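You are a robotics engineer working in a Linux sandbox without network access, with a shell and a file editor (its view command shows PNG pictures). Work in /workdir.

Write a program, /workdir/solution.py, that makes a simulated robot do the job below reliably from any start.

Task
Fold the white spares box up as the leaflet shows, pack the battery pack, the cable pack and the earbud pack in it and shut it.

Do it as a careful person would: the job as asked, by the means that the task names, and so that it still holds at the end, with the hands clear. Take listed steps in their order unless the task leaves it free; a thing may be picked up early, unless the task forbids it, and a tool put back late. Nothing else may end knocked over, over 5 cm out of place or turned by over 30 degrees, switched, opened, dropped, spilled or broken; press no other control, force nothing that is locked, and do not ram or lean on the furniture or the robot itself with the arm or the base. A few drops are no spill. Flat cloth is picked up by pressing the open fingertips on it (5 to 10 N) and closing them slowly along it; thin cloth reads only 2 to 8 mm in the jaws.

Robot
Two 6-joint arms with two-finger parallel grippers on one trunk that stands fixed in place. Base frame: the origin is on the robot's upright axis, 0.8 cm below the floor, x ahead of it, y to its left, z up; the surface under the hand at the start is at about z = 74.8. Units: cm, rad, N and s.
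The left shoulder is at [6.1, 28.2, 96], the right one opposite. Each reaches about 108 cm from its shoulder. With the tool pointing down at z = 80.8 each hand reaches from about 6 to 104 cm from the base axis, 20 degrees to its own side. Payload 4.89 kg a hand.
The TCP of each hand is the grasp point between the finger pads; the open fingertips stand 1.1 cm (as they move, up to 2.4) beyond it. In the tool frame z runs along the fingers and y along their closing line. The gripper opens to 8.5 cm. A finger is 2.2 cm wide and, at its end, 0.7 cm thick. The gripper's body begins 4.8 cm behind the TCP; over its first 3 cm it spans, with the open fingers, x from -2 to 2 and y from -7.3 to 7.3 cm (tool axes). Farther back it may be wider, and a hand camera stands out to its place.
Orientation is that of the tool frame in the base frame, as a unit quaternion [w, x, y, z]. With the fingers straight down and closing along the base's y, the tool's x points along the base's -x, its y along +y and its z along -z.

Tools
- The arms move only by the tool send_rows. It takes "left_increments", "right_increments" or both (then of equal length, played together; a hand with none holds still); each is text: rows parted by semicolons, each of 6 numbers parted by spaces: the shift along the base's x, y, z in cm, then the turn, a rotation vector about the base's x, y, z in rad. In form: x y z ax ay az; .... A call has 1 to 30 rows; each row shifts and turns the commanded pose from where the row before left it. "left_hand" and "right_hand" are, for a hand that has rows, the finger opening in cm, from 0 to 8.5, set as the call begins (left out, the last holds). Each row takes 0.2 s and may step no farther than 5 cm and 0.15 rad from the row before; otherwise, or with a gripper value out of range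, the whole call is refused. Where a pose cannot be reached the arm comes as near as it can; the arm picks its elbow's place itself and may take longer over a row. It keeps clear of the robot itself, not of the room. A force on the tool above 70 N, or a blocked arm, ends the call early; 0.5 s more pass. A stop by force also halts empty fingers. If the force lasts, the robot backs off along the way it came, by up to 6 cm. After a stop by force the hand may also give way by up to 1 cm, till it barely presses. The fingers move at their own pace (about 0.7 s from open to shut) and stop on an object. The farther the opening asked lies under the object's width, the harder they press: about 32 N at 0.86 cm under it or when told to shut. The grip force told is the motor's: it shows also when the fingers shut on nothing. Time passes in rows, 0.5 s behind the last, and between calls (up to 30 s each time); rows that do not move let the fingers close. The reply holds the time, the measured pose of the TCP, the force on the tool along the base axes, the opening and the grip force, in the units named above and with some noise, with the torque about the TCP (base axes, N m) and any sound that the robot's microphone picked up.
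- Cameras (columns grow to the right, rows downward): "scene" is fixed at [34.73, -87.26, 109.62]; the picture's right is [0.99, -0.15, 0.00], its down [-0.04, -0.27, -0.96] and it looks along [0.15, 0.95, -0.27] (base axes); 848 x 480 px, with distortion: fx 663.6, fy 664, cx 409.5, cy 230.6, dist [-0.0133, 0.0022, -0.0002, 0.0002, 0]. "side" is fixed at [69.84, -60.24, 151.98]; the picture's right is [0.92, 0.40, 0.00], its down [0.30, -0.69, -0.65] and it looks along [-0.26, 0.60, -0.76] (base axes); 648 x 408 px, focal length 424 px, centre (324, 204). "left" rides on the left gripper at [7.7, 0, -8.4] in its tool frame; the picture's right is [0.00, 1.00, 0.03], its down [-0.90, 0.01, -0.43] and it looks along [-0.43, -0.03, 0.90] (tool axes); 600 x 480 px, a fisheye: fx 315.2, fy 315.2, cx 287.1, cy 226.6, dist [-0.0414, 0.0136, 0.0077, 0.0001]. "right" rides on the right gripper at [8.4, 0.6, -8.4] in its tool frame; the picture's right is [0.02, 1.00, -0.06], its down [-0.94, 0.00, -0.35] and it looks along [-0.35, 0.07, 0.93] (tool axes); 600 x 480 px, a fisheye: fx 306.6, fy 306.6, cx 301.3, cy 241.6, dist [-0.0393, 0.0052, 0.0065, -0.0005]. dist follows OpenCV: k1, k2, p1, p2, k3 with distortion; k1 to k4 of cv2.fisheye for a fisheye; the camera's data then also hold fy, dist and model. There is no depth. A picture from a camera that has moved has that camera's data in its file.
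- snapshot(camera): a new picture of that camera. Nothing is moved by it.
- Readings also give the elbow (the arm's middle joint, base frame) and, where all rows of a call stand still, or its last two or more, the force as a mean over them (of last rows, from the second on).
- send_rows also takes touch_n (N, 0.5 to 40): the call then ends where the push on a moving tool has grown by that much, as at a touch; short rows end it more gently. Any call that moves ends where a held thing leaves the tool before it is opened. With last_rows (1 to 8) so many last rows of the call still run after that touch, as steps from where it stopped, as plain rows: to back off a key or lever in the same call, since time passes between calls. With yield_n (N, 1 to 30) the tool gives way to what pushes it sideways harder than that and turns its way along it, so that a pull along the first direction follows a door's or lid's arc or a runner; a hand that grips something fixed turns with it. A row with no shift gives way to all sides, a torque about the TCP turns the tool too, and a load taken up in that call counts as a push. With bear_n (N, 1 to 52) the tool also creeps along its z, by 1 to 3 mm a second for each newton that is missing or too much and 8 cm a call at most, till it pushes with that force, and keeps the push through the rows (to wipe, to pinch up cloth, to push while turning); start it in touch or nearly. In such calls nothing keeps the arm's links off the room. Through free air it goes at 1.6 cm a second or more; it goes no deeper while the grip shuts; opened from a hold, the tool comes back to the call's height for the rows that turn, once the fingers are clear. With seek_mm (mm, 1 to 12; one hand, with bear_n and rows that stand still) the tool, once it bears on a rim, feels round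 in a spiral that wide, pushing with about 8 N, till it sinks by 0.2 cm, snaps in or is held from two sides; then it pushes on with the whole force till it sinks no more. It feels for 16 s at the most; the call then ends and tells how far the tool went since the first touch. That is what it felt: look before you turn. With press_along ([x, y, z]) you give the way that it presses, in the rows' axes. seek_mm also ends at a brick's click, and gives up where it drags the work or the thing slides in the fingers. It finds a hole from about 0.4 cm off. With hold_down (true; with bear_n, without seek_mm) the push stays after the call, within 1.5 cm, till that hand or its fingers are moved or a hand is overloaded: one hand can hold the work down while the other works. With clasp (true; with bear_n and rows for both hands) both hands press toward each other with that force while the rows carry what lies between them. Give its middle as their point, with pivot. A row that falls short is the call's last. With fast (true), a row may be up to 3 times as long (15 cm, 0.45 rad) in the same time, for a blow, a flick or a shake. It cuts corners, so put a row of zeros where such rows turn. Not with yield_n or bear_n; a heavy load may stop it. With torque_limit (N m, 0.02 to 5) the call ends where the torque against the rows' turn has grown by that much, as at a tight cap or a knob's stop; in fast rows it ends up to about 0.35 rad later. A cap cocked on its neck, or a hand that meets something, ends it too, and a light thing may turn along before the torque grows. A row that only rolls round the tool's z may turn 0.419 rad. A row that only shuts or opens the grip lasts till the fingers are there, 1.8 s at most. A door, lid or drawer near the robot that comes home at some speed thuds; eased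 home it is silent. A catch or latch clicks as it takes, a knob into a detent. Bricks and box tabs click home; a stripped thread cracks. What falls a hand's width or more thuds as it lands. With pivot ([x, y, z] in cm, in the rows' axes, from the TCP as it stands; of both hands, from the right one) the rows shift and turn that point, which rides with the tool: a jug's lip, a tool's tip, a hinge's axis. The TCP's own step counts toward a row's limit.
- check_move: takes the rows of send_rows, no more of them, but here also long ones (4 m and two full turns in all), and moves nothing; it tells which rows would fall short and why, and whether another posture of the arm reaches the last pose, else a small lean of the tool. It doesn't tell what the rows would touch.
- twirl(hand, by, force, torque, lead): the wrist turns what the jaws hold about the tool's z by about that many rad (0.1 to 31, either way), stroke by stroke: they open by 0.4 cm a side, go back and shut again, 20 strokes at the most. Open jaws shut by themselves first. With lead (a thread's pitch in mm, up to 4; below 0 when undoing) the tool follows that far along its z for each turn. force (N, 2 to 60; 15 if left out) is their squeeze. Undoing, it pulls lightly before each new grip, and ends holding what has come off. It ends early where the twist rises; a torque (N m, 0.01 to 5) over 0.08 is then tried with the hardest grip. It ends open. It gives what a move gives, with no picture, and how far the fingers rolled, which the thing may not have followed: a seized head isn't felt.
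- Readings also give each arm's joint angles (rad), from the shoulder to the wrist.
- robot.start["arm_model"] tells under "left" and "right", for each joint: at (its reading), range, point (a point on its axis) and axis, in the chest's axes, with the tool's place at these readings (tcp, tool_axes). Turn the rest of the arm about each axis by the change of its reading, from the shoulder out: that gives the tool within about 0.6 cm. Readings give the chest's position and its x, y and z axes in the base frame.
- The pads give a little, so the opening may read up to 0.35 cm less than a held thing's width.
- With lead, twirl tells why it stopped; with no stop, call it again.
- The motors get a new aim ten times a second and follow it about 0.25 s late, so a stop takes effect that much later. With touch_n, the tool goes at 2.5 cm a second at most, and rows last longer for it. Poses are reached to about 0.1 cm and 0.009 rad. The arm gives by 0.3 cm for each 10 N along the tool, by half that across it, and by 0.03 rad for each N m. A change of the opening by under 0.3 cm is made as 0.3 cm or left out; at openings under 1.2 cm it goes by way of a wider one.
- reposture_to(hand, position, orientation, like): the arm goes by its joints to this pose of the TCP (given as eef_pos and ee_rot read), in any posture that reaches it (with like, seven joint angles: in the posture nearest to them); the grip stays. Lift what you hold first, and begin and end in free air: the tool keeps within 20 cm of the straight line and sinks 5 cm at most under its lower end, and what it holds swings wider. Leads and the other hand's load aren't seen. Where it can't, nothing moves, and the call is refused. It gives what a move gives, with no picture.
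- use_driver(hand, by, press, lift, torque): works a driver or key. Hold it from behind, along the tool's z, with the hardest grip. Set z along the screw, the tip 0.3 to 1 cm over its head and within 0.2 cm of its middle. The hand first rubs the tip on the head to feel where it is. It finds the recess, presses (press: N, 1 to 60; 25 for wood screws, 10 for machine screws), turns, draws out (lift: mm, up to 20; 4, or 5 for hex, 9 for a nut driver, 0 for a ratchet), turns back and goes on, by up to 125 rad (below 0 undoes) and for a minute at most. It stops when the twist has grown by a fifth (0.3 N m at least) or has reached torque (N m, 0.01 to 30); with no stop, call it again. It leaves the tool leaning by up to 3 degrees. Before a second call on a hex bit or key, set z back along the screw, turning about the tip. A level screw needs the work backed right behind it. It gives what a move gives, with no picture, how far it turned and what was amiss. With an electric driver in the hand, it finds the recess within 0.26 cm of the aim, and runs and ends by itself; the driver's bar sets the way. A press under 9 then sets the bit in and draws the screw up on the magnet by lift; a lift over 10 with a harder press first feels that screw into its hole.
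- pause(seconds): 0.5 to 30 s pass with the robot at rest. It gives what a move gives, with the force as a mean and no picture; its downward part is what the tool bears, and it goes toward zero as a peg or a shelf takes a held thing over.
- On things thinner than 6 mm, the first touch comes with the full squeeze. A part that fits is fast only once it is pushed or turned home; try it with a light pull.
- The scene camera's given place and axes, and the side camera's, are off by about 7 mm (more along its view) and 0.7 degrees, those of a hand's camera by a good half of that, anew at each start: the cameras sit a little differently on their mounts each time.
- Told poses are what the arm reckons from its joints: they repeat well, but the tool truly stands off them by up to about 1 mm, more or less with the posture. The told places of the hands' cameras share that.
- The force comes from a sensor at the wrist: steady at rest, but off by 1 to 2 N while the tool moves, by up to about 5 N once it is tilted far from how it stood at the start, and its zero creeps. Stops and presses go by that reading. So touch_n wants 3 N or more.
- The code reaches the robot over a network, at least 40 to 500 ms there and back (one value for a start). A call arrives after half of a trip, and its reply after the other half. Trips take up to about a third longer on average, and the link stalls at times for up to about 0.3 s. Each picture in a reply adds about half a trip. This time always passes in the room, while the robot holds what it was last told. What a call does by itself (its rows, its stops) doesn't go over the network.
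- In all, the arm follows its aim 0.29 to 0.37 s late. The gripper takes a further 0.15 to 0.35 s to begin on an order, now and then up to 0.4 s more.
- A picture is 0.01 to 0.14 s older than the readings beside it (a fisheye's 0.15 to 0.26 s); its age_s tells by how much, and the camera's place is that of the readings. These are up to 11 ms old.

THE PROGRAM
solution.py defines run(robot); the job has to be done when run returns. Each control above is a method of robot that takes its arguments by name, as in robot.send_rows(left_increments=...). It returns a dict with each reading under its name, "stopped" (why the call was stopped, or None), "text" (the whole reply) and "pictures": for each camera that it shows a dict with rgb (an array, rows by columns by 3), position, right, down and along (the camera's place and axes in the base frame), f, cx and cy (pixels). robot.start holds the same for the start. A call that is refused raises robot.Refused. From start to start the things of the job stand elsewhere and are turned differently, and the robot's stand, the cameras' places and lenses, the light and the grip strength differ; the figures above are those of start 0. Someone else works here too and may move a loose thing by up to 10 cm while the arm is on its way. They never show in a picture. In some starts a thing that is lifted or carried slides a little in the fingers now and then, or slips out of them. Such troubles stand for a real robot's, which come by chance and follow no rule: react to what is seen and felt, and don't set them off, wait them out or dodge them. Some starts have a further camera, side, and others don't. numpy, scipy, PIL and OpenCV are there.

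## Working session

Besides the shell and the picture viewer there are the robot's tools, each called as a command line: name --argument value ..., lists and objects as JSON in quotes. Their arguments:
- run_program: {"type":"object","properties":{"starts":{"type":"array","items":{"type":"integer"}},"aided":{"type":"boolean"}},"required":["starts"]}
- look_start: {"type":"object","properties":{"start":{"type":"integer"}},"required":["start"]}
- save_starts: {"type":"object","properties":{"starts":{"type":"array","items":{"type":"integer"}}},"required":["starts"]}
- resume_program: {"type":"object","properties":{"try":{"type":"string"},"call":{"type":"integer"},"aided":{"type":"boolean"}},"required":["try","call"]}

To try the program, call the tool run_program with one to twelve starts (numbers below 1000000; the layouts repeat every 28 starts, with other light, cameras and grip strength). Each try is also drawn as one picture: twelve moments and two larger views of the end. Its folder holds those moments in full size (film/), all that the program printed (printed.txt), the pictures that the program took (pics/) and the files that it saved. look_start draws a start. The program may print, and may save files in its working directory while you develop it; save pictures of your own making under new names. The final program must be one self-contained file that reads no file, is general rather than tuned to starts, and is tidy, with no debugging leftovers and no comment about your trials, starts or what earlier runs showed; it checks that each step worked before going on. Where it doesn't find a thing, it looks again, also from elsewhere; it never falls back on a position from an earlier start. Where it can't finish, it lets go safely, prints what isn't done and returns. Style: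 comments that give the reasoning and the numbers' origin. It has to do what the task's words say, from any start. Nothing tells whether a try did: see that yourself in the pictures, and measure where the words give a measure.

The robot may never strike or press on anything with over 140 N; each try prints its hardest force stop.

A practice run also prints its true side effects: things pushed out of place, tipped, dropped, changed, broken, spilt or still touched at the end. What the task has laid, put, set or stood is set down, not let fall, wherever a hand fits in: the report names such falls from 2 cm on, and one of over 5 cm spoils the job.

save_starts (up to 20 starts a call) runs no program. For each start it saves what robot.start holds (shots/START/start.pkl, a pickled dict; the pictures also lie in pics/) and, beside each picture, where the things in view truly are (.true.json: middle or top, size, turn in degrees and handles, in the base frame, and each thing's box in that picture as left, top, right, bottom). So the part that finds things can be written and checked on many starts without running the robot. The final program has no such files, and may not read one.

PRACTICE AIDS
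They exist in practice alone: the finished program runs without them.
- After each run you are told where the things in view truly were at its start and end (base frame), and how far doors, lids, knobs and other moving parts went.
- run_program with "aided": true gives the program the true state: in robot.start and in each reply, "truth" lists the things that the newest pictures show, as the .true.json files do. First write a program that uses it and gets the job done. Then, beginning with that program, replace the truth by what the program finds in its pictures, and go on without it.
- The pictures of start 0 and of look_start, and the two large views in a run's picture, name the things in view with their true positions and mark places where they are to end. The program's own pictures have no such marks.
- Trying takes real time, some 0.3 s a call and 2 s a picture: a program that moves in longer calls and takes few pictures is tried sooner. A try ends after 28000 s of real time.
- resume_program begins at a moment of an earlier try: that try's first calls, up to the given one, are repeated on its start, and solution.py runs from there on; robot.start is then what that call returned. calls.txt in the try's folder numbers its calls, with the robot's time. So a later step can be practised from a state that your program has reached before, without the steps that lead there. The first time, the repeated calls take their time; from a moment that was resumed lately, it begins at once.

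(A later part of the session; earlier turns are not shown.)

View /workdir/v/side0.png

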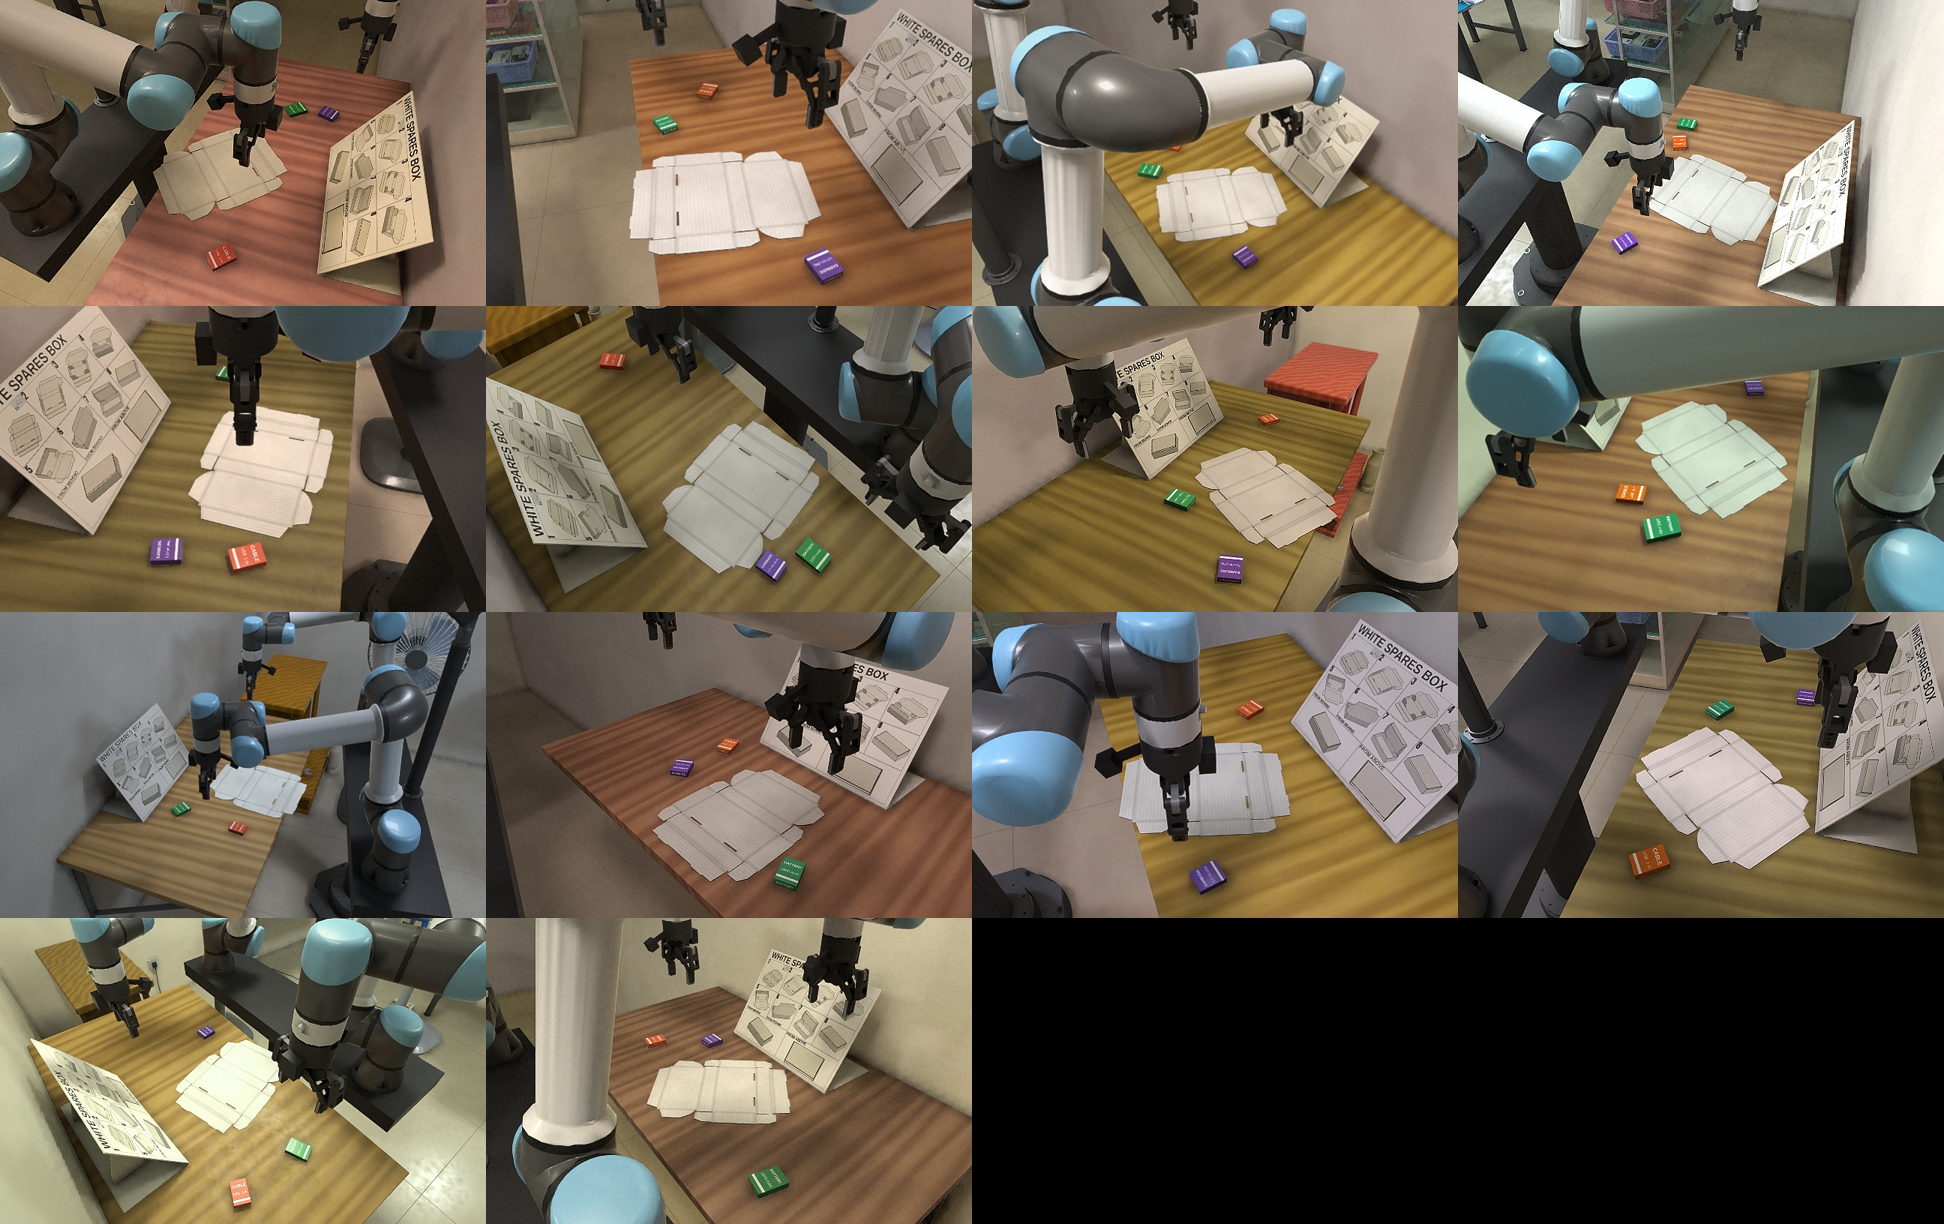

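View /workdir/v/leaf.png

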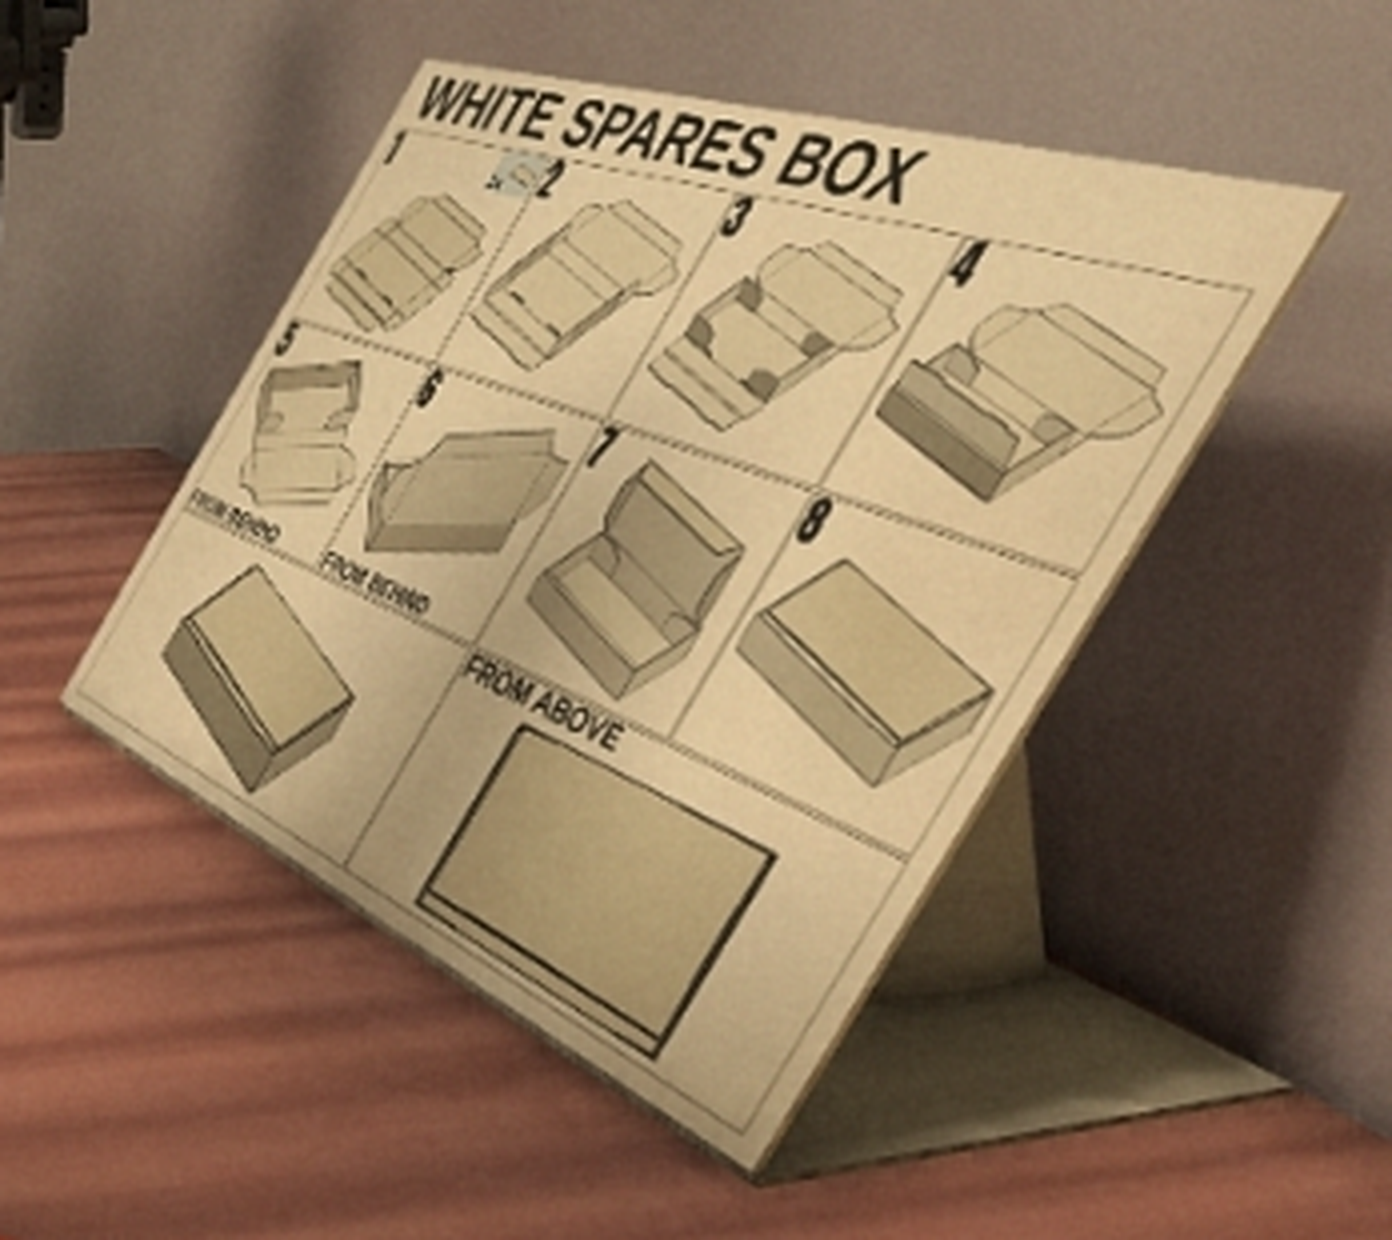

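```bash
cd /workdir && cat > geo.py <<'E'
import json,glob,pickle,numpy as np
from collections import defaultdict
A=defaultdict(list)
names=set()
for s in range(28):
    T={}
    for f in glob.glob(f'shots/{s}/pics/*.true.json'):
        for t in json.load(open(f))['things']: T[t['name']]=t
    names|=set(T)
    b=T['white spares box']; c=np.array(b['centre'])
    d=np.array(T['white spares box lid flap']['centre'])-np.array(T['white spares box inner wall']['centre'])
    ey=d/np.linalg.norm(d); ex=np.cross(ey,[0,0,1])
    R=np.array([ex,ey,[0,0,1]])
    if s<3: print(b['yaw'],np.degrees(np.arctan2(ex[1],ex[0])))
    for n,t in T.items():
        if n.startswith('white'):
            for k in ['centre','pivot','top']:
                if k in t: A[n,k].append(R@(np.array(t[k])-c))
            if 'handles' in t: A[n,'h'].append(R@(np.array(t['handles'][0])-c))
            if 'axis' in t: A[n,'axis'].append(R@np.array(t['axis'])); A[n,'now'].append([t['now']]+t['shut_open'])
for k,v in sorted(A.items()): print(k[0][17:],k[1],len(v),np.round(np.mean(v,0),2),np.round(np.std(v,0),2))
print(names)
E
python3 geo.py; python3 -c "
from PIL import Image
Image.open('shots/1/pics/000_side.png').crop((170,170,470,360)).resize((1500,950),Image.LANCZOS).save('v/a.png')"
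```

```text
140.0 139.95405900798923Traceback (most recent call last):
  File "/workdir/geo.py", line 11, in <module>
    d=np.array(T['white spares box lid flap']['centre'])-np.array(T['white spares box inner wall']['centre'])
                                                                  ~^^^^^^^^^^^^^^^^^^^^^^^^^^^^^^^
KeyError: 'white spares box inner wall'
```

View /workdir/v/a.png

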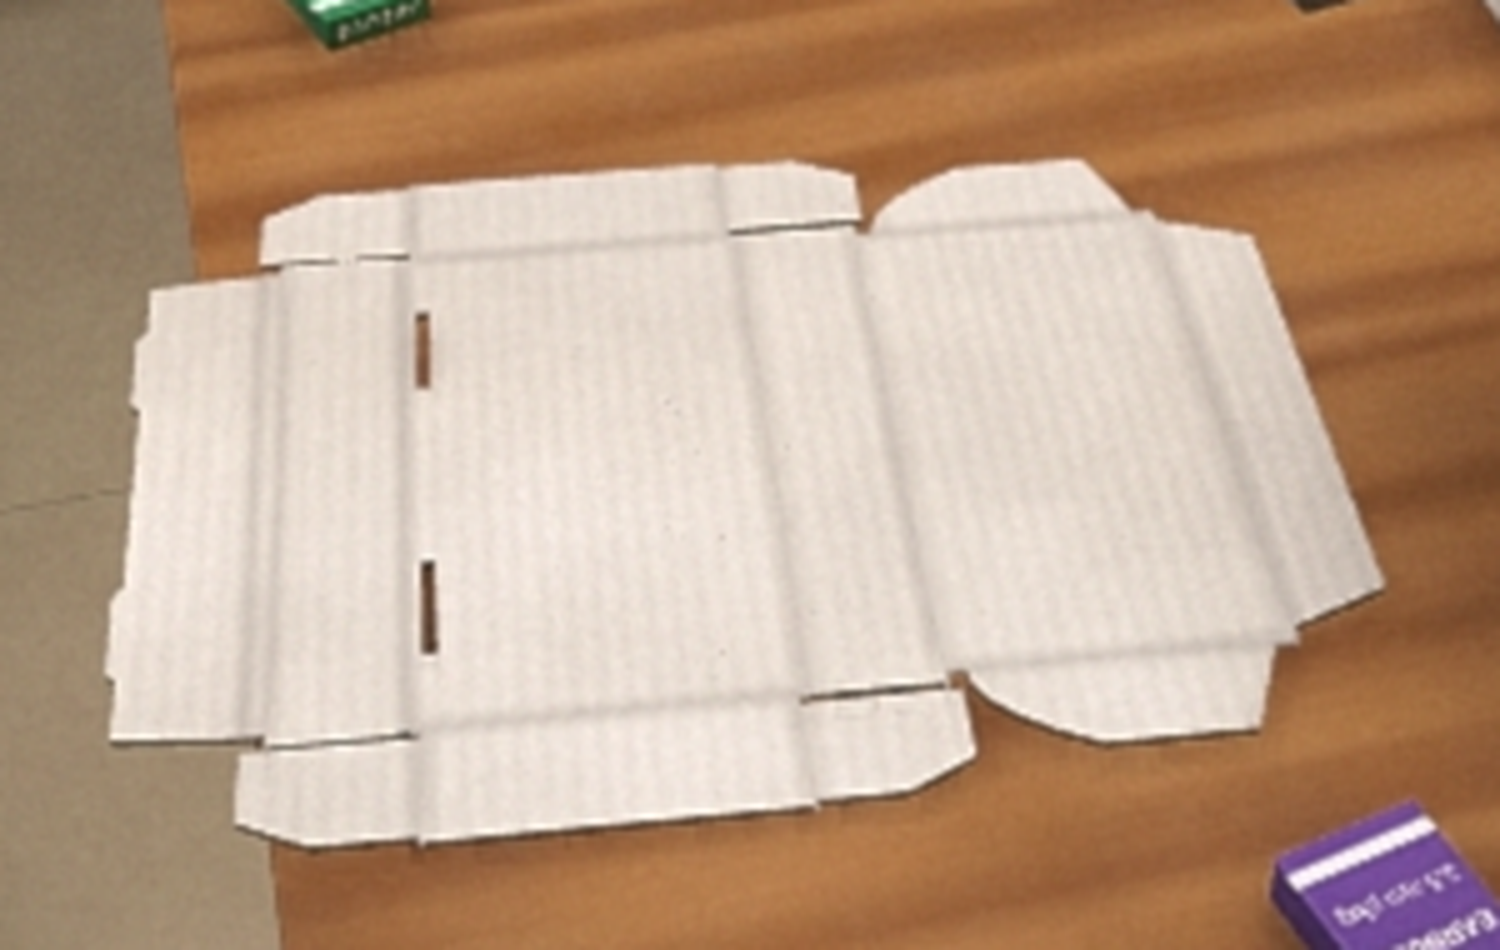

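```bash
cd /workdir && python3 - <<'E'
import re
s=open('geo.py').read()
s=s.replace("""    d=np.array(T['white spares box lid flap']['centre'])-np.array(T['white spares box inner wall']['centre'])
    ey=d/np.linalg.norm(d); ex=np.cross(ey,[0,0,1])""","""    a=np.radians(b['yaw']); d=np.array([-np.sin(a),np.cos(a),0])
    if 'white spares box lid flap' in T: d=np.array(T['white spares box lid flap']['centre'])-c; d[2]=0
    ey=d/np.linalg.norm(d); ex=np.cross(ey,[0,0,1])""")
open('geo.py','w').write(s)
E
python3 geo.py
```

```text
140.0 139.92061603636398
-109.0 -108.77297309885955
-113.0 -112.59921037809407
 centre 28 [0. 0. 0.] [0. 0. 0.]
back wall axis 26 [ 1. -0.  0.] [0. 0. 0.]
back wall centre 26 [-0.    7.62  0.  ] [0.04 0.04 0.  ]
back wall now 26 [ 0. 90.  0.] [0. 0. 0.]
back wall pivot 26 [0.01 5.65 0.  ] [0.04 0.04 0.  ]
front wall axis 22 [-1.  0.  0.] [0. 0. 0.]
front wall centre 22 [ 0.   -7.64  0.  ] [0.06 0.04 0.  ]
front wall now 22 [ 0. 90.  0.] [0. 0. 0.]
front wall pivot 22 [ 0.01 -5.66  0.  ] [0.05 0.04 0.  ]
inner wall axis 18 [-1.  0.  0.] [0. 0. 0.]
inner wall centre 18 [ -0.   -12.16   0.  ] [0.07 0.05 0.  ]
inner wall h 18 [ -0.   -13.27   0.  ] [0.07 0.04 0.  ]
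inner wall now 18 [ 0. 90.  0.] [0. 0. 0.]
inner wall pivot 18 [ -0.   -10.25   0.  ] [0.06 0.04 0.  ]
inside top 28 [0.   0.16 0.15] [0.04 0.05 0.05]
left back ear axis 21 [ 1. -0.  0.] [0. 0. 0.]
left back ear centre 21 [-12.08   7.56   0.  ] [0.04 0.05 0.  ]
left back ear h 21 [-11.28   9.18   0.  ] [0.03 0.06 0.  ]
left back ear now 21 [ 0. 90.  0.] [0. 0. 0.]
left back ear pivot 21 [-12.17   5.32   0.  ] [0.03 0.05 0.  ]
left front ear axis 19 [-1.  0.  0.] [0. 0. 0.]
left front ear centre 19 [-12.1   -7.74   0.  ] [0.05 0.05 0.  ]
left front ear h 19 [-11.29  -9.57   0.  ] [0.06 0.04 0.  ]
left front ear now 19 [ 0. 90.  0.] [0. 0. 0.]
left front ear pivot 19 [-12.18  -5.32   0.  ] [0.06 0.06 0.  ]
left lid wing axis 20 [0. 1. 0.] [0. 0. 0.]
left lid wing centre 20 [-11.09  14.96   0.  ] [0.05 0.05 0.  ]
left lid wing h 20 [-12.    15.82   0.  ] [0.06 0.05 0.  ]
left lid wing now 20 [ 0. 90.  0.] [0. 0. 0.]
left lid wing pivot 20 [-9.69 14.73  0.  ] [0.06 0.06 0.  ]
left side axis 18 [0. 1. 0.] [0. 0. 0.]
left side centre 18 [-1.211e+01  1.000e-02  0.000e+00] [0.04 0.05 0.  ]
left side now 18 [ 0. 90.  0.] [0. 0. 0.]
left side pivot 18 [-1.015e+01  1.000e-02  0.000e+00] [0.05 0.05 0.  ]
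lid axis 24 [ 1. -0.  0.] [0. 0. 0.]
lid centre 24 [ 0.02 14.73  0.  ] [0.05 0.04 0.  ]
lid now 24 [ 0. 90.  0.] [0. 0. 0.]
lid pivot 24 [0.01 9.56 0.  ] [0.05 0.04 0.  ]
lid flap axis 21 [ 1. -0.  0.] [0. 0. 0.]
lid flap centre 21 [ 0.   21.38  0.  ] [0.   0.05 0.  ]
lid flap h 21 [1.000e-02 2.215e+01 0.000e+00] [0.04 0.04 0.  ]
lid flap now 21 [ 0. 90.  0.] [0. 0. 0.]
lid flap pivot 21 [-0.   19.84  0.  ] [0.04 0.04 0.  ]
right back ear axis 20 [ 1. -0.  0.] [0. 0. 0.]
right back ear centre 20 [12.08  7.54  0.  ] [0.04 0.06 0.  ]
right back ear h 20 [11.69  9.16  0.  ] [0.04 0.06 0.  ]
right back ear now 20 [ 0. 90.  0.] [0. 0. 0.]
right back ear pivot 20 [12.18  5.3   0.  ] [0.04 0.06 0.  ]
right front ear axis 18 [-1.  0.  0.] [0.   0.01 0.  ]
right front ear centre 18 [12.09 -7.76  0.  ] [0.06 0.06 0.  ]
right front ear h 18 [11.67 -9.58  0.  ] [0.05 0.07 0.  ]
right front ear now 18 [ 0. 90.  0.] [0. 0. 0.]
right front ear pivot 18 [12.17 -5.33  0.  ] [0.05 0.06 0.  ]
right lid wing axis 21 [-0. -1.  0.] [0. 0. 0.]
right lid wing centre 21 [11.14 14.94  0.  ] [0.04 0.06 0.  ]
right lid wing h 21 [12.03 15.8   0.  ] [0.05 0.07 0.  ]
right lid wing now 21 [ 0. 90.  0.] [0. 0. 0.]
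right lid wing pivot 21 [ 9.71 14.71  0.  ] [0.05 0.04 0.  ]
right side axis 24 [-0. -1.  0.] [0. 0. 0.]
right side centre 24 [12.12 -0.03  0.  ] [0.04 0.06 0.  ]
right side now 24 [ 0. 90.  0.] [0. 0. 0.]
right side pivot 24 [10.14 -0.02  0.  ] [0.04 0.06 0.  ]
wall top axis 18 [-1.  0.  0.] [0. 0. 0.]
wall top centre 18 [ 0.   -9.93  0.  ] [0.06 0.03 0.  ]
wall top now 18 [ 0. 90.  0.] [0. 0. 0.]
wall top pivot 18 [ 0.01 -9.57  0.  ] [0.07 0.04 0.  ]
{'white spares box wall top', 'battery pack', 'white spares box right back ear', 'white spares box right side', 'white spares box lid', 'white spares box right front ear', 'white spares box inside', 'white spares box back wall', 'earbud pack', 'white spares box front wall', 'white spares box right lid wing', 'white spares box left side', 'cable pack', 'leaflet', 'white spares box inner wall', 'white spares box', 'white spares box left back ear', 'white spares box lid flap', 'white spares box left lid wing', 'white spares box left front ear'}
```

View /workdir/v/side1.png

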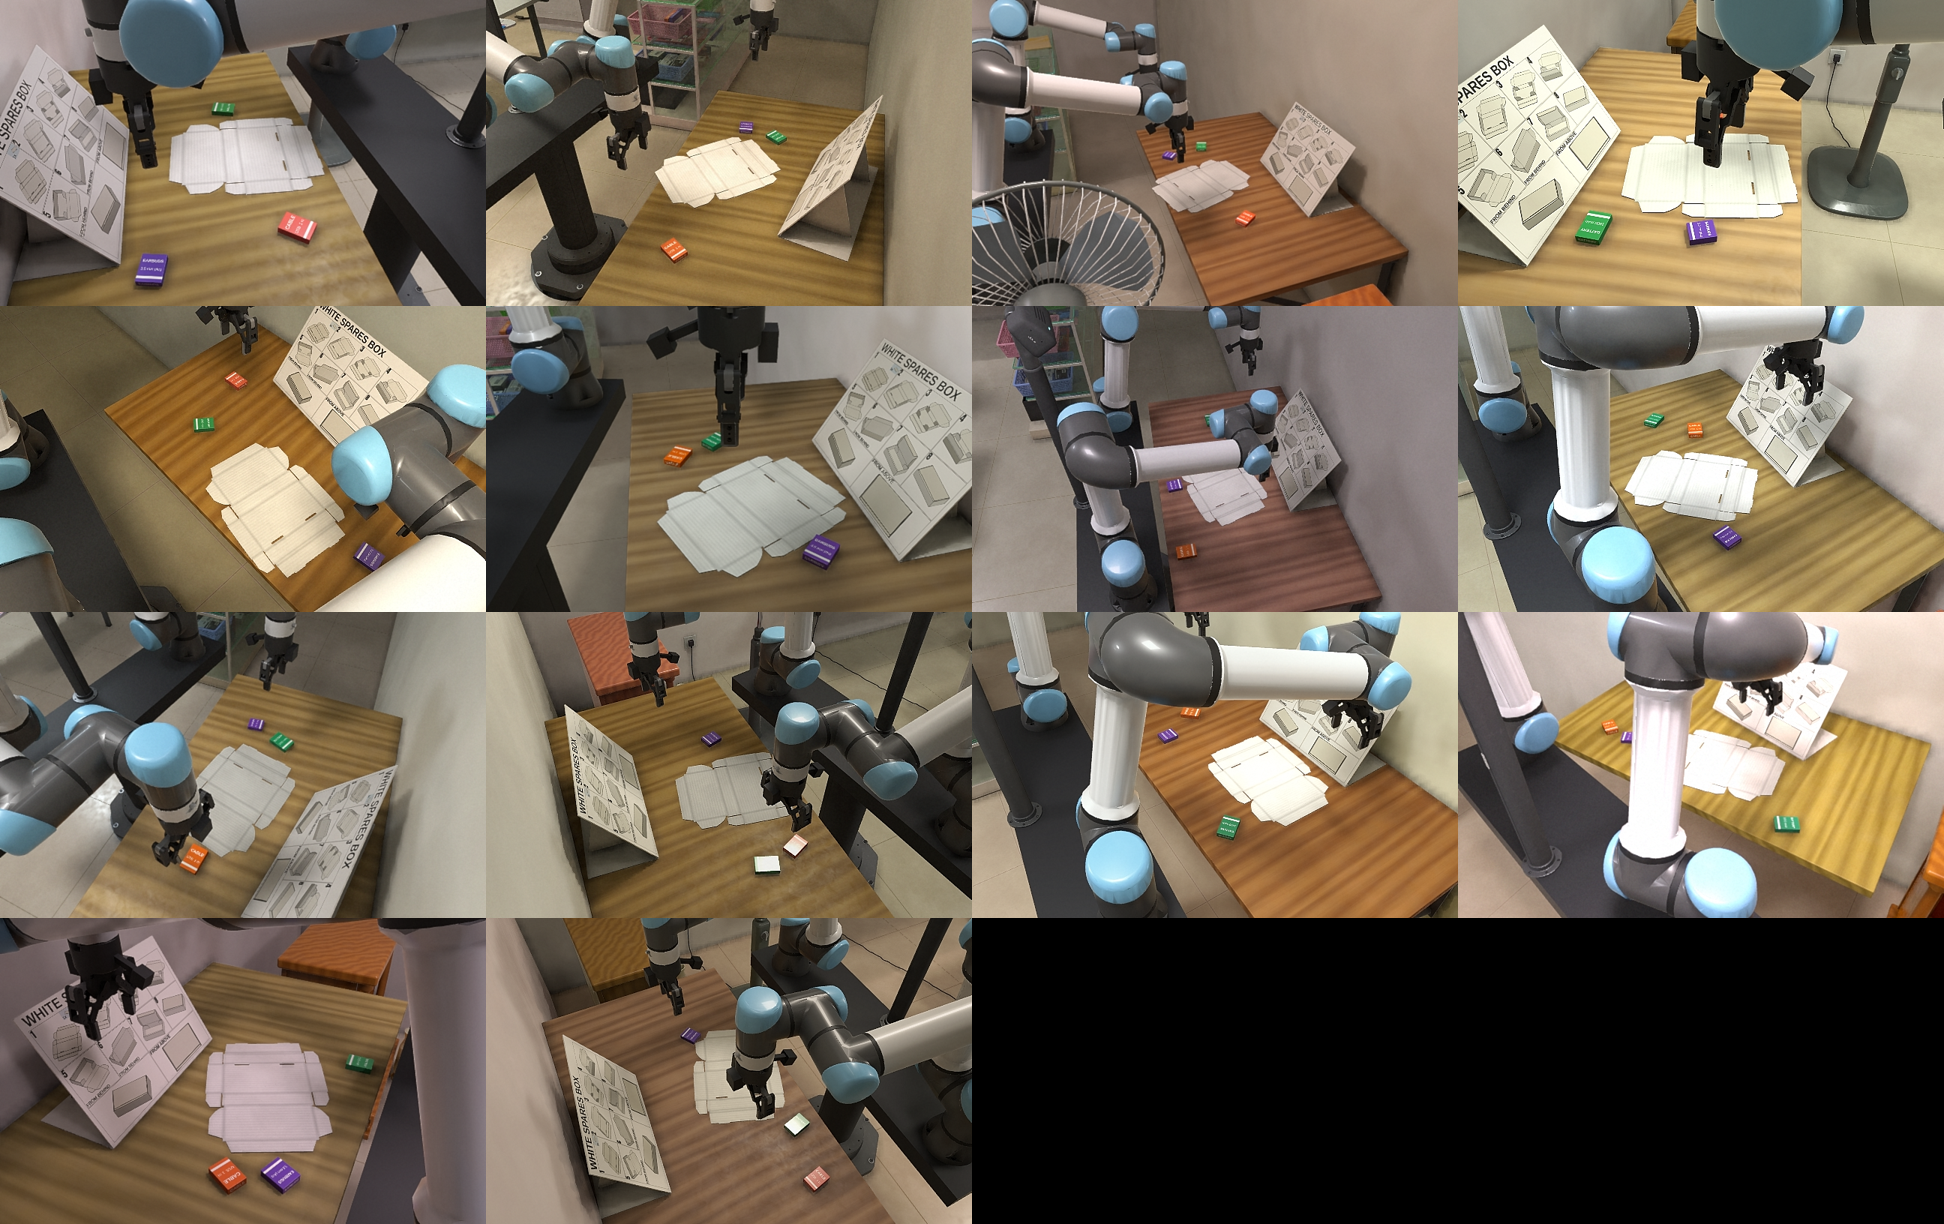

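```bash
cd /workdir && mkdir -p src && cat > src/lib0.py <<'E'
import numpy as np, cv2, time, json, pickle
from scipy.spatial.transform import Rotation as Rot
np.set_printoptions(precision=2, suppress=True, linewidth=160)
A=lambda *a: np.array(a,float)
def unit(v): v=np.asarray(v,float); return v/np.linalg.norm(v)
def q2R(q): return Rot.from_quat([q[1],q[2],q[3],q[0]]).as_matrix()
def R2q(R): x,y,z,w=Rot.from_matrix(R).as_quat(); return [w,x,y,z]
def rot(ax,deg): return Rot.from_rotvec(unit(ax)*np.radians(deg)).as_matrix()
X,Y,Z=np.eye(3)
DOWN=np.diag([-1.,1,-1])
def frame(z,x):
    z=unit(z); x=np.asarray(x,float); x=unit(x-z*(x@z)); return np.column_stack([x,np.cross(z,x),z])
H=('left','right')
class Bot:
    def __init__(s,robot):
        s.r=robot; s.last=robot.start; s.cmd={}; s.sync(); s.T={}; s.note(robot.start)
    def note(s,rep):
        for t in rep.get('truth',[]) if not isinstance(rep.get('truth'),dict) else rep['truth']['things']:
            s.T[t['name'].replace('white spares box ','')]=t
    def pose(s,h): return np.array(s.last[h+'_eef_pos'],float), q2R(s.last[h+'_ee_rot'])
    def F(s,h): return np.array(s.last[h+'_ft_force'],float)
    def sync(s,hs=H):
        for h in hs: s.cmd[h]=s.pose(h)
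    def snap(s,c):
        rep=s.r.snapshot(camera=c); s.note(rep); return rep['pictures'][c]
    def send(s,paths,grip={},**kw):
        """paths: hand -> list of (p,R), one per row"""
        n=max(len(v) for v in paths.values())
        for h in paths: paths[h]=list(paths[h])+[paths[h][-1]]*(n-len(paths[h]))
        for i in range(0,n,30):
            a=dict(kw)
            for h,P in paths.items():
                rows=[]; p0,R0=s.cmd[h]
                for p,R in P[i:i+30]:
                    rows.append(' '.join('%.5f'%v for v in np.r_[p-p0,Rot.from_matrix(R@R0.T).as_rotvec()])); p0,R0=p,R
                a[h+'_increments']='; '.join(rows); s.cmd[h]=(p0,R0)
                if h in grip: a[h+'_hand']=grip[h]
            s.last=s.r.send_rows(**a); s.note(s.last)
            if s.last['stopped']:
                print('   stopped:',s.last['stopped']); s.sync(list(paths)); break
        return s.last
    def interp(s,a,b,n):
        rv=Rot.from_matrix(b[1]@a[1].T).as_rotvec()
        return [(a[0]+(b[0]-a[0])*k/n, Rot.from_rotvec(rv*k/n).as_matrix()@a[1]) for k in range(1,n+1)]
    def nrows(s,a,b,step,turn=0.14):
        return int(max(1,np.ceil(np.linalg.norm(b[0]-a[0])/step),np.ceil(Rot.from_matrix(b[1]@a[1].T).magnitude()/turn)))
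    def go(s,tg,step=4.,grip={},minrows=1,**kw):
        tg={h:(np.array(p,float) if p is not None else s.cmd[h][0],R if R is not None else s.cmd[h][1]) for h,(p,R) in tg.items()}
        n=max([minrows]+[s.nrows(s.cmd[h],t,step) for h,t in tg.items()])
        return s.send({h:s.interp(s.cmd[h],t,n) for h,t in tg.items()},grip,**kw)
    def move(s,h,p=None,R=None,step=4.,grip=None,**kw):
        return s.go({h:(p,R)},step,{} if grip is None else {h:grip},**kw)
    def rel(s,h,d,**kw): return s.move(h,s.cmd[h][0]+np.array(d,float),**kw)
    def grip(s,h,w): return s.move(h,grip=w)
    def show(s,tag,hs=H):
        print(tag,'t=%.1f'%s.last['time_s'],*['| %s p%s e%s F%s o%.2f'%(h[0],s.pose(h)[0],s.pose(h)[0]-s.cmd[h][0],s.F(h),s.last[h+'_opening']) for h in hs])
    def angles(s,cams=('side',)):
        s.T={k:v for k,v in s.T.items() if 'now' not in v}
        for c in cams: s.snap(c)
        b=s.T['white spares box']
        print('   box',b['centre'],b['yaw'],b['tilt'],{k:v['now'] for k,v in s.T.items() if 'now' in v and abs(v['now'])>0.5})
E
cat > src/e1.py <<'E'
def run(robot):
    b=Bot(robot)
    print(type(robot.start.get('truth')), [k for k in robot.start])
    box=b.T['white spares box']; c=np.array(box['centre'])
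    t=time.time()
    b.move('left',c+A(0,40,25),DOWN,grip=0)
    print(time.time()-t, list(b.last), list(b.last['pictures'])); print(b.last['text'])
    b.move('right',c+A(8,0,22),rot(Y,20)@DOWN,grip=8.5)
    b.show('a'); t=time.time(); b.snap('right'); print(time.time()-t)
    yaw=box['yaw']; Rb=rot(Z,yaw)
    for x,y in [(-8,-8),(8,-8),(8,5),(-8,5),(-8,16),(8,16)]:
        b.move('right',c+Rb@A(x,y,0)+A(5,0,7),rot(Y,20)@DOWN); b.snap('right')
    lf=np.array(b.T['leaflet']['centre'])
    b.move('right',c+A(8,0,22),DOWN)
    for dy in (-10,10):
        b.move('right',lf+A(-24,dy,16),rot(Y,-40)@DOWN); b.snap('right')
    b.snap('scene')
    b.move('right',c+A(0,0,10),DOWN,grip=0)
    b.rel('right',(0,0,-9),step=0.5,touch_n=4); b.show('touch'); print(b.last['text'])
    b.rel('right',(0,0,0)); b.show('zero')
    b.rel('right',(0,0,1)); b.show('up1')
    b.snap('scene')
    print(robot.check_move(right_increments='0 40 10 0 0 0; 0 30 0 0 0 0; 0 0 0 0 0 3; 0 0 0 0 0 3'))
    b.rel('right',(0,0,10))
E
cat src/lib0.py src/e1.py > solution.py
```

```text
(no output)
```

run_program --starts '[2]' --aided true

```text
start 2: the program ran to its end; ended at 41 s after 28 calls; force stops 0; side effects: none; picture: runs/003_start2/film.png
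truly, at the start (base frame, cm): white spares box middle [47.0, -2.7, 73.4], turned -113.0 degrees; battery pack middle [39.1, 18.2, 74.1], turned 42.0 degrees; white spares box inside top [47.1, -2.7, 73.6], turned -113.0 degrees; cable pack middle [51.5, 26.4, 74.0], turned -139.0 degrees; earbud pack middle [44.5, -25.8, 74.1], turned -176.0 degrees; white spares box right lid wing middle [56.5, -18.7, 73.4], turned to 0.0 degrees (shut 90.0, open 0.0); white spares box lid middle [60.6, -8.4, 73.4], turned to -0.0 degrees (shut 90.0, open 0.0); white spares box lid flap middle [66.7, -10.9, 73.4], turned to 0.0 degrees (shut 90.0, open 0.0); white spares box right back ear middle [49.3, -16.7, 73.4], turned to 0.0 degrees (shut 90.0, open 0.0); white spares box back wall middle [54.0, -5.6, 73.4], turned to -0.0 degrees (shut 90.0, open 0.0); white spares box right side middle [42.3, -13.8, 73.4], turned to 0.0 degrees (shut 90.0, open 0.0); leaflet middle [84.8, -3.8, 86.5], turned -94.0 degrees; white spares box left lid wing middle [65.1, 1.8, 73.4], turned to 0.0 degrees (shut 90.0, open 0.0); white spares box left back ear middle [58.6, 5.6, 73.4], turned to 0.0 degrees (shut 90.0, open 0.0); white spares box right front ear middle [35.2, -10.8, 73.4], turned to 0.0 degrees (shut 90.0, open 0.0); white spares box front wall middle [39.9, 0.3, 73.4], turned to -0.0 degrees (shut 90.0, open 0.0)
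truly, at the end (base frame, cm): white spares box middle [47.0, -2.7, 73.4], turned -113.0 degrees; battery pack middle [39.1, 18.2, 74.1], turned 42.0 degrees; white spares box inside top [47.1, -2.7, 73.6], turned -113.0 degrees; cable pack middle [51.5, 26.4, 74.0], turned -139.0 degrees; earbud pack middle [44.5, -25.8, 74.1], turned -176.0 degrees; white spares box back wall middle [54.0, -5.6, 73.4], turned to 0.0 degrees (shut 90.0, open 0.0); white spares box front wall middle [39.9, 0.3, 73.4], turned to -0.0 degrees (shut 90.0, open 0.0); white spares box wall top middle [37.8, 1.2, 73.4], turned to -0.0 degrees (shut 90.0, open 0.0); white spares box left side middle [51.7, 8.5, 73.4], turned to 0.0 degrees (shut 90.0, open 0.0); white spares box right side middle [42.3, -13.8, 73.4], turned to 0.0 degrees (shut 90.0, open 0.0); white spares box inner wall middle [35.8, 2.0, 73.4], turned to 0.0 degrees (shut 90.0, open 0.0); white spares box left back ear middle [58.6, 5.6, 73.4], turned to 0.0 degrees (shut 90.0, open 0.0); white spares box right back ear middle [49.3, -16.7, 73.4], turned to 0.0 degrees (shut 90.0, open 0.0); white spares box left front ear middle [44.5, 11.5, 73.4], turned to -0.0 degrees (shut 90.0, open 0.0); white spares box right front ear middle [35.2, -10.8, 73.4], turned to -0.0 degrees (shut 90.0, open 0.0); white spares box lid middle [60.6, -8.4, 73.4], turned to -0.0 degrees (shut 90.0, open 0.0)
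truly, parts that move: white spares box right lid wing turns from 90 (shut) to 0 (open) degrees: 0 at the start, 0 to 0 on the way, 0 at the end; white spares box lid turns from 90 (shut) to 0 (open) degrees: -0 at the start, -0 to -0 on the way, -0 at the end; white spares box lid flap turns from 90 (shut) to 0 (open) degrees: 0 at the start, 0 to 0 on the way, 0 at the end; white spares box right back ear turns from 90 (shut) to 0 (open) degrees: 0 at the start, 0 to 0 on the way, 0 at the end; white spares box back wall turns from 90 (shut) to 0 (open) degrees: -0 at the start, -0 to -0 on the way, 0 at the end; white spares box right side turns from 90 (shut) to 0 (open) degrees: 0 at the start, 0 to 0 on the way, 0 at the end; white spares box left lid wing turns from 90 (shut) to 0 (open) degrees: 0 at the start, 0 to 0 on the way, 0 at the end; white spares box left back ear turns from 90 (shut) to 0 (open) degrees: 0 at the start, 0 to 0 on the way, 0 at the end
.6], 'yaw': -113.0}, {'name': 'cable pack', 'centre': [51.5, 26.4, 74.0], 'size': [4.7, 6.9, 1.5], 'yaw': -139.0, 'tilt': 0, 'foot_top_z': [73.3, 74.8]}, {'name': 'earbud pack', 'centre': [44.5, -25.8, 74.1], 'size': [4.3, 5.2, 1.7], 'yaw': -176.0, 'tilt': 0, 'foot_top_z': [73.3, 74.9]}, {'name': 'white spares box back wall', 'centre': [54.0, -5.6, 73.4], 'moves': 'turns', 'axis': [-0.39, -0.92, 0.0], 'pivot': [52.2, -4.8, 73.4], 'now': 0.0, 'shut_open': [90.0, 0.0]}, {'name': 'white spares box front wall', 'centre': [39.9, 0.3, 73.4], 'moves': 'turns', 'axis': [0.39, 0.92, 0.0], 'pivot': [41.8, -0.5, 73.4], 'now': -0.0, 'shut_open': [90.0, 0.0]}, {'name': 'white spares box wall top', 'centre': [37.8, 1.2, 73.4], 'moves': 'turns', 'axis': [0.39, 0.92, 0.0], 'pivot': [38.2, 1.0, 73.4], 'now': -0.0, 'shut_open':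 [90.0, 0.0]}, {'name': 'white spares box left side', 'centre': [51.7, 8.5, 73.4], 'moves': 'turns', 'axis': [0.92, -0.39, 0.0], 'pivot': [50.9, 6.7, 73.4], 'now': 0.0, 'shut_open': [90.0, 0.0]}, {'name': 'white spares box right side', 'centre': [42.3, -13.8, 73.4], 'moves': 'turns', 'axis': [-0.92, 0.39, 0.0], 'pivot': [43.1, -12.0, 73.4], 'now': 0.0, 'shut_open': [90.0, 0.0]}, {'name': 'white spares box inner wall', 'centre': [35.8, 2.0, 73.4], 'handles': [[34.7, 2.5, 73.4]], 'moves': 'turns', 'axis': [0.39, 0.92, 0.0], 'pivot': [37.5, 1.3, 73.4], 'now': 0.0, 'shut_open': [90.0, 0.0]}, {'name': 'white spares box left back ear', 'centre': [58.6, 5.6, 73.4], 'handles': [[59.8, 4.2, 73.4]], 'moves': 'turns', 'axis': [-0.39, -0.92, 0.0], 'pivot': [56.6, 6.5, 73.4], 'now': 0.0, 'shut_open': [90.0, 0.0]}, {'name': 'white spares box right back ear', 'centre': [49.3, -16.7, 73.4], 'handles': [[50.9, -17.0, 73.4]], 'moves': 'turns', 'axis': [-0.39, -0.92, 0.0], 'pivot': [47.2, -15.9, 73.4], 'now': 0.0, 'shut_open': [90.0, 0.0]}, {'name': 'white spares box left front ear', 'centre': [44.5, 11.5, 73.4], 'handles': [[42.5, 11.4, 73.4]], 'moves': 'turns', 'axis': [0.39, 0.92, 0.0], 'pivot': [46.8, 10.6, 73.4], 'now': -0.0, 'shut_open': [90.0, 0.0]}, {'name': 'white spares box right front ear', 'centre': [35.2, -10.8, 73.4], 'handles': [[33.6, -9.7, 73.4]], 'moves': 'turns', 'axis': [0.39, 0.92, 0.0], 'pivot': [37.4, -11.8, 73.4], 'now': -0.0, 'shut_open': [90.0, 0.0]}, {'name': 'white spares box lid', 'centre': [60.6, -8.4, 73.4], 'moves': 'turns', 'axis': [-0.39, -0.92, 0.0], 'pivot': [55.8, -6.4, 73.4], 'now': -0.0, 'shut_open': [90.0, 0.0]}], 'pictures': {}}
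```

```bash
cd /workdir; ls -R runs/003_start2 | head -70; cut -c1-600 runs/003_start2/printed.txt | head -80; cut -c1-150 runs/003_start2/calls.txt | tail -12
```

```text
runs/003_start2:
calls.txt
film
film.png
pics
printed.txt
solution.py

runs/003_start2/film:
00_0s.png
01_7s.png
02_12s.png
03_12s.png
04_17s.png
05_22s.png
06_28s.png
07_28s.png
08_35s.png
09_35s.png
10_38s.png
11_41s.png

runs/003_start2/pics:
000_left.json
000_left.png
000_right.json
000_right.png
000_scene.json
000_scene.png
000_side.json
000_side.png
003_right.json
003_right.png
006_right.json
006_right.png
008_right.json
008_right.png
011_right.json
011_right.png
013_right.json
013_right.png
015_right.json
015_right.png
018_right.json
018_right.png
022_right.json
022_right.png
024_right.json
024_right.png
026_scene.json
026_scene.png
032_scene.json
032_scene.png
<class 'list'> ['stopped', 'text', 'time_s', 'left_eef_pos', 'left_ee_rot', 'left_ft_force', 'left_wrist_torque', 'left_opening', 'left_grip_force', 'left_joint angles', 'left_elbow', 'right_eef_pos', 'right_ee_rot', 'right_ft_force', 'right_wrist_torque', 'right_opening', 'right_grip_force', 'right_joint angles', 'right_elbow', 'chest position', 'chest axes', 'truth', 'pictures', 'arm_model']
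1.2760052680969238 ['stopped', 'text', 'time_s', 'left_eef_pos', 'left_ee_rot', 'left_ft_force', 'left_wrist_torque', 'left_opening', 'left_grip_force', 'left_joint angles', 'left_elbow', 'right_eef_pos', 'right_ee_rot', 'right_ft_force', 'right_wrist_torque', 'right_opening', 'right_grip_force', 'right_joint angles', 'right_elbow', "left joints allow a turn about the tool's z of", 'chest position', 'chest axes', 'truth', 'pictures'] []
time_s: 1.9
left_eef_pos: [47.04, 37.35, 98.45]
left_ee_rot: [0.002, 0.0, 1.0, -0.002]
left_ft_force: [0.7, -1.0, -0.1]
left_wrist_torque: [0.16, 0.1, 0.02]
left_opening: 0.0
left_grip_force: 29.3
left_joint angles: [-0.22, -0.169, 0.0, 2.14, 1.976, 1.567, -0.222]
left_elbow: [-0.79, 39.78, 137.9]
right_eef_pos: [59.14, -16.92, 102.98]
right_ee_rot: [0.0, 0.001, 1.0, 0.0]
right_ft_force: [0.1, 0.2, -0.2]
right_wrist_torque: [-0.03, 0.03, 0.0]
right_opening: 8.52
right_grip_force: 0.0
right_joint angles: [0.211, 0.223, 0.0, 1.613, 1.834, 1.571, 0.211]
right_elbow: [15.0, -39.39, 137.39]
left joints allow a turn about the tool's z of: [2.793, -3.142]
chest position: [0.01, -0.0, 96.01]
chest axes: [[1.0, 0.0001, -0.0001], [-0.0001, 1.0, 0.0], [0.0001, 0.0, 1.0]]
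a t=3.9 | l p[47.04 37.36 98.36] e[ 0.04  0.06 -0.04] F[ 0.1 -0.4 -0.4] o0.00 | r p[55.   -2.69 95.34] e[ 0.    0.01 -0.06] F[0.7 0.2 0.4] o8.52
1.3679709434509277
   stopped: stopped in row 17 (right hand): the force on the tool changed by as much as was asked; the commanded pose now lies on the row's line, as far along as the tool got
touch t=35.3 | l p[47.   37.37 98.39] e[ 0.    0.07 -0.01] F[ 0.1 -0.3 -0.3] o0.00 | r p[47.02 -2.67 75.93] e[0. 0. 0.] F[ 0.9 -0.1  1. ] o0.00
time_s: 35.3
left_eef_pos: [47.0, 37.37, 98.39]
left_ee_rot: [0.001, 0.001, 1.0, -0.001]
left_ft_force: [0.1, -0.3, -0.3]
left_wrist_torque: [0.04, 0.03, -0.01]
left_opening: 0.0
left_grip_force: 30.2
left_joint angles: [-0.218, -0.168, 0.0, 2.14, 1.974, 1.567, -0.22]
left_elbow: [-0.82, 39.8, 137.9]
right_eef_pos: [47.02, -2.67, 75.93]
right_ee_rot: [0.0, -0.002, 1.0, 0.001]
right_ft_force: [0.9, -0.1, 1.0]
right_wrist_torque: [0.03, 0.07, 0.01]
right_opening: 0.0
right_grip_force: 26.7
right_joint angles: [0.527, 0.559, 0.0, 1.965, 2.525, 1.571, 0.524]
right_elbow: [25.09, -30.12, 132.1]
right joints allow a turn about the tool's z of: [2.443, -3.491]
chest position: [0.01, -0.0, 96.01]
chest axes: [[1.0, 0.0, 0.0], [0.0, 1.0, 0.0], [0.0, 0.0, 1.0]]
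stopped in row 17 (right hand): the force on the tool changed by as much as was asked; the commanded pose now lies on the row's line, as far along as the tool got
zero t=36.6 | l p[47.   37.37 98.39] e[ 0.    0.07 -0.01] F[ 0.2 -0.5  0. ] o0.00 | r p[47.02 -2.67 75.93] e[0. 0. 0.] F[ 0.2 -0.3  0.8] o0.00
up1 t=37.9 | l p[47.   37.37 98.39] e[ 0.    0.07 -0.01] F[ 0.5 -0.3 -0.1] o0.00 | r p[47.01 -2.66 76.91] e[-0.01  0.01 -0.02] F[ 0.5  0.1 -0.5] o0.00
{'stopped': None, 'text': 'right hand would fall short: row 1, 2, 3, 4 (row 1: the arm would meet the other arm; short by 10.5 cm and 0.0 rad; no clear posture reaches the last pose from here)', 'right hand would fall short': 'row 1, 2, 3, 4 (row 1: the arm would meet the other arm; short by 10.5 cm and 0.0 rad; no clear posture reaches the last pose from here)', 'truth': [{'name': 'white spares box', 'centre': [47.0, -2.7, 73.4], 'size': [20.3, 11.3, 0.3], 'yaw': -113.0, 'tilt': 0, 'foot_top_z': [73.3, 73.6]}, {'name': 'battery pack', 'centre': [39.1, 18.2, 74.1], 'size': [4.9, 7.0, 1.7], 'ya
17 24.3 s send_rows
18 24.8 s snapshot
19 27.0 s send_rows
20 27.5 s snapshot
21 28.2 s snapshot
22 30.9 s send_rows
23 35.3 s send_rows
24 36.6 s send_rows
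25 37.9 s send_rows
26 38.4 s snapshot
27 39.1 s check_move
28 40.7 s send_rows
```

```bash
cd /workdir && cat > src/cam.py <<'E'
import numpy as np, cv2, json
from PIL import Image
def load(path):
    c=json.load(open(path+'.json')); c={k:(np.array(v,float) if isinstance(v,list) else v) for k,v in c.items()}
    c['rgb']=np.array(Image.open(path+'.png').convert('RGB')); return c
def project(c,P):
    d=np.asarray(P,float)-c['position']
    x,y,z=d@c['right'],d@c['down'],d@c['along']
    k=c.get('dist')
    if c.get('model')=='fisheye':
        r=np.hypot(x,y)+1e-9; t=np.arctan2(r,z); t2=t*t
        s=t*(1+t2*(k[0]+t2*(k[1]+t2*(k[2]+t2*k[3]))))/r
        u,v=x*s,y*s
    else:
        z=np.maximum(z,1e-3); u,v=x/z,y/z
        if k is not None:
            r2=u*u+v*v; s=1+r2*(k[0]+r2*(k[1]+r2*k[4]))
            u,v=u*s+2*k[2]*u*v+k[3]*(r2+2*u*u), v*s+k[2]*(r2+2*v*v)+2*k[3]*u*v
    return np.stack([c['cx']+c['f']*u,c['cy']+c.get('fy',c['f'])*v],-1)
def ortho(c,org,ex,ey,xr,yr,ppc):
    xs=np.arange(xr[0],xr[1],1/ppc); ys=np.arange(yr[1],yr[0],-1/ppc)
    P=np.asarray(org)+xs[None,:,None]*np.asarray(ex)+ys[:,None,None]*np.asarray(ey)
    uv=(project(c,P)-0.5).astype(np.float32)
    return cv2.remap(c['rgb'],uv[...,0],uv[...,1],cv2.INTER_CUBIC)
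E
python3 - <<'E'
import sys; sys.path.insert(0,'src')
from cam import *
D='runs/003_start2/pics/'
a=np.radians(-94); ex=np.array([np.cos(a),np.sin(a),0]); ey=np.array([-np.sin(a),np.cos(a),0])
up=ey*19.3+np.array([0,0,26.5]); up/=np.linalg.norm(up)
L=ortho(load(D+'024_right'),[84.8,-3.8,86.5],ex,up,(-22,0),(-8,17),36)
R=ortho(load(D+'022_right'),[84.8,-3.8,86.5],ex,up,(0,22),(-8,17),36)
Image.fromarray(np.hstack([L,R])).save('v/a.png')
a=np.radians(-112.6); ex=np.array([np.cos(a),np.sin(a),0]); ey=np.array([-np.sin(a),np.cos(a),0])
im=ortho(load(D+'003_right'),[46.97,-2.68,73.55],ey,-ex,(-17,25),(-16,16),30)
Image.fromarray(im).save('v/b.png')
E
```

```text
(no output)
```

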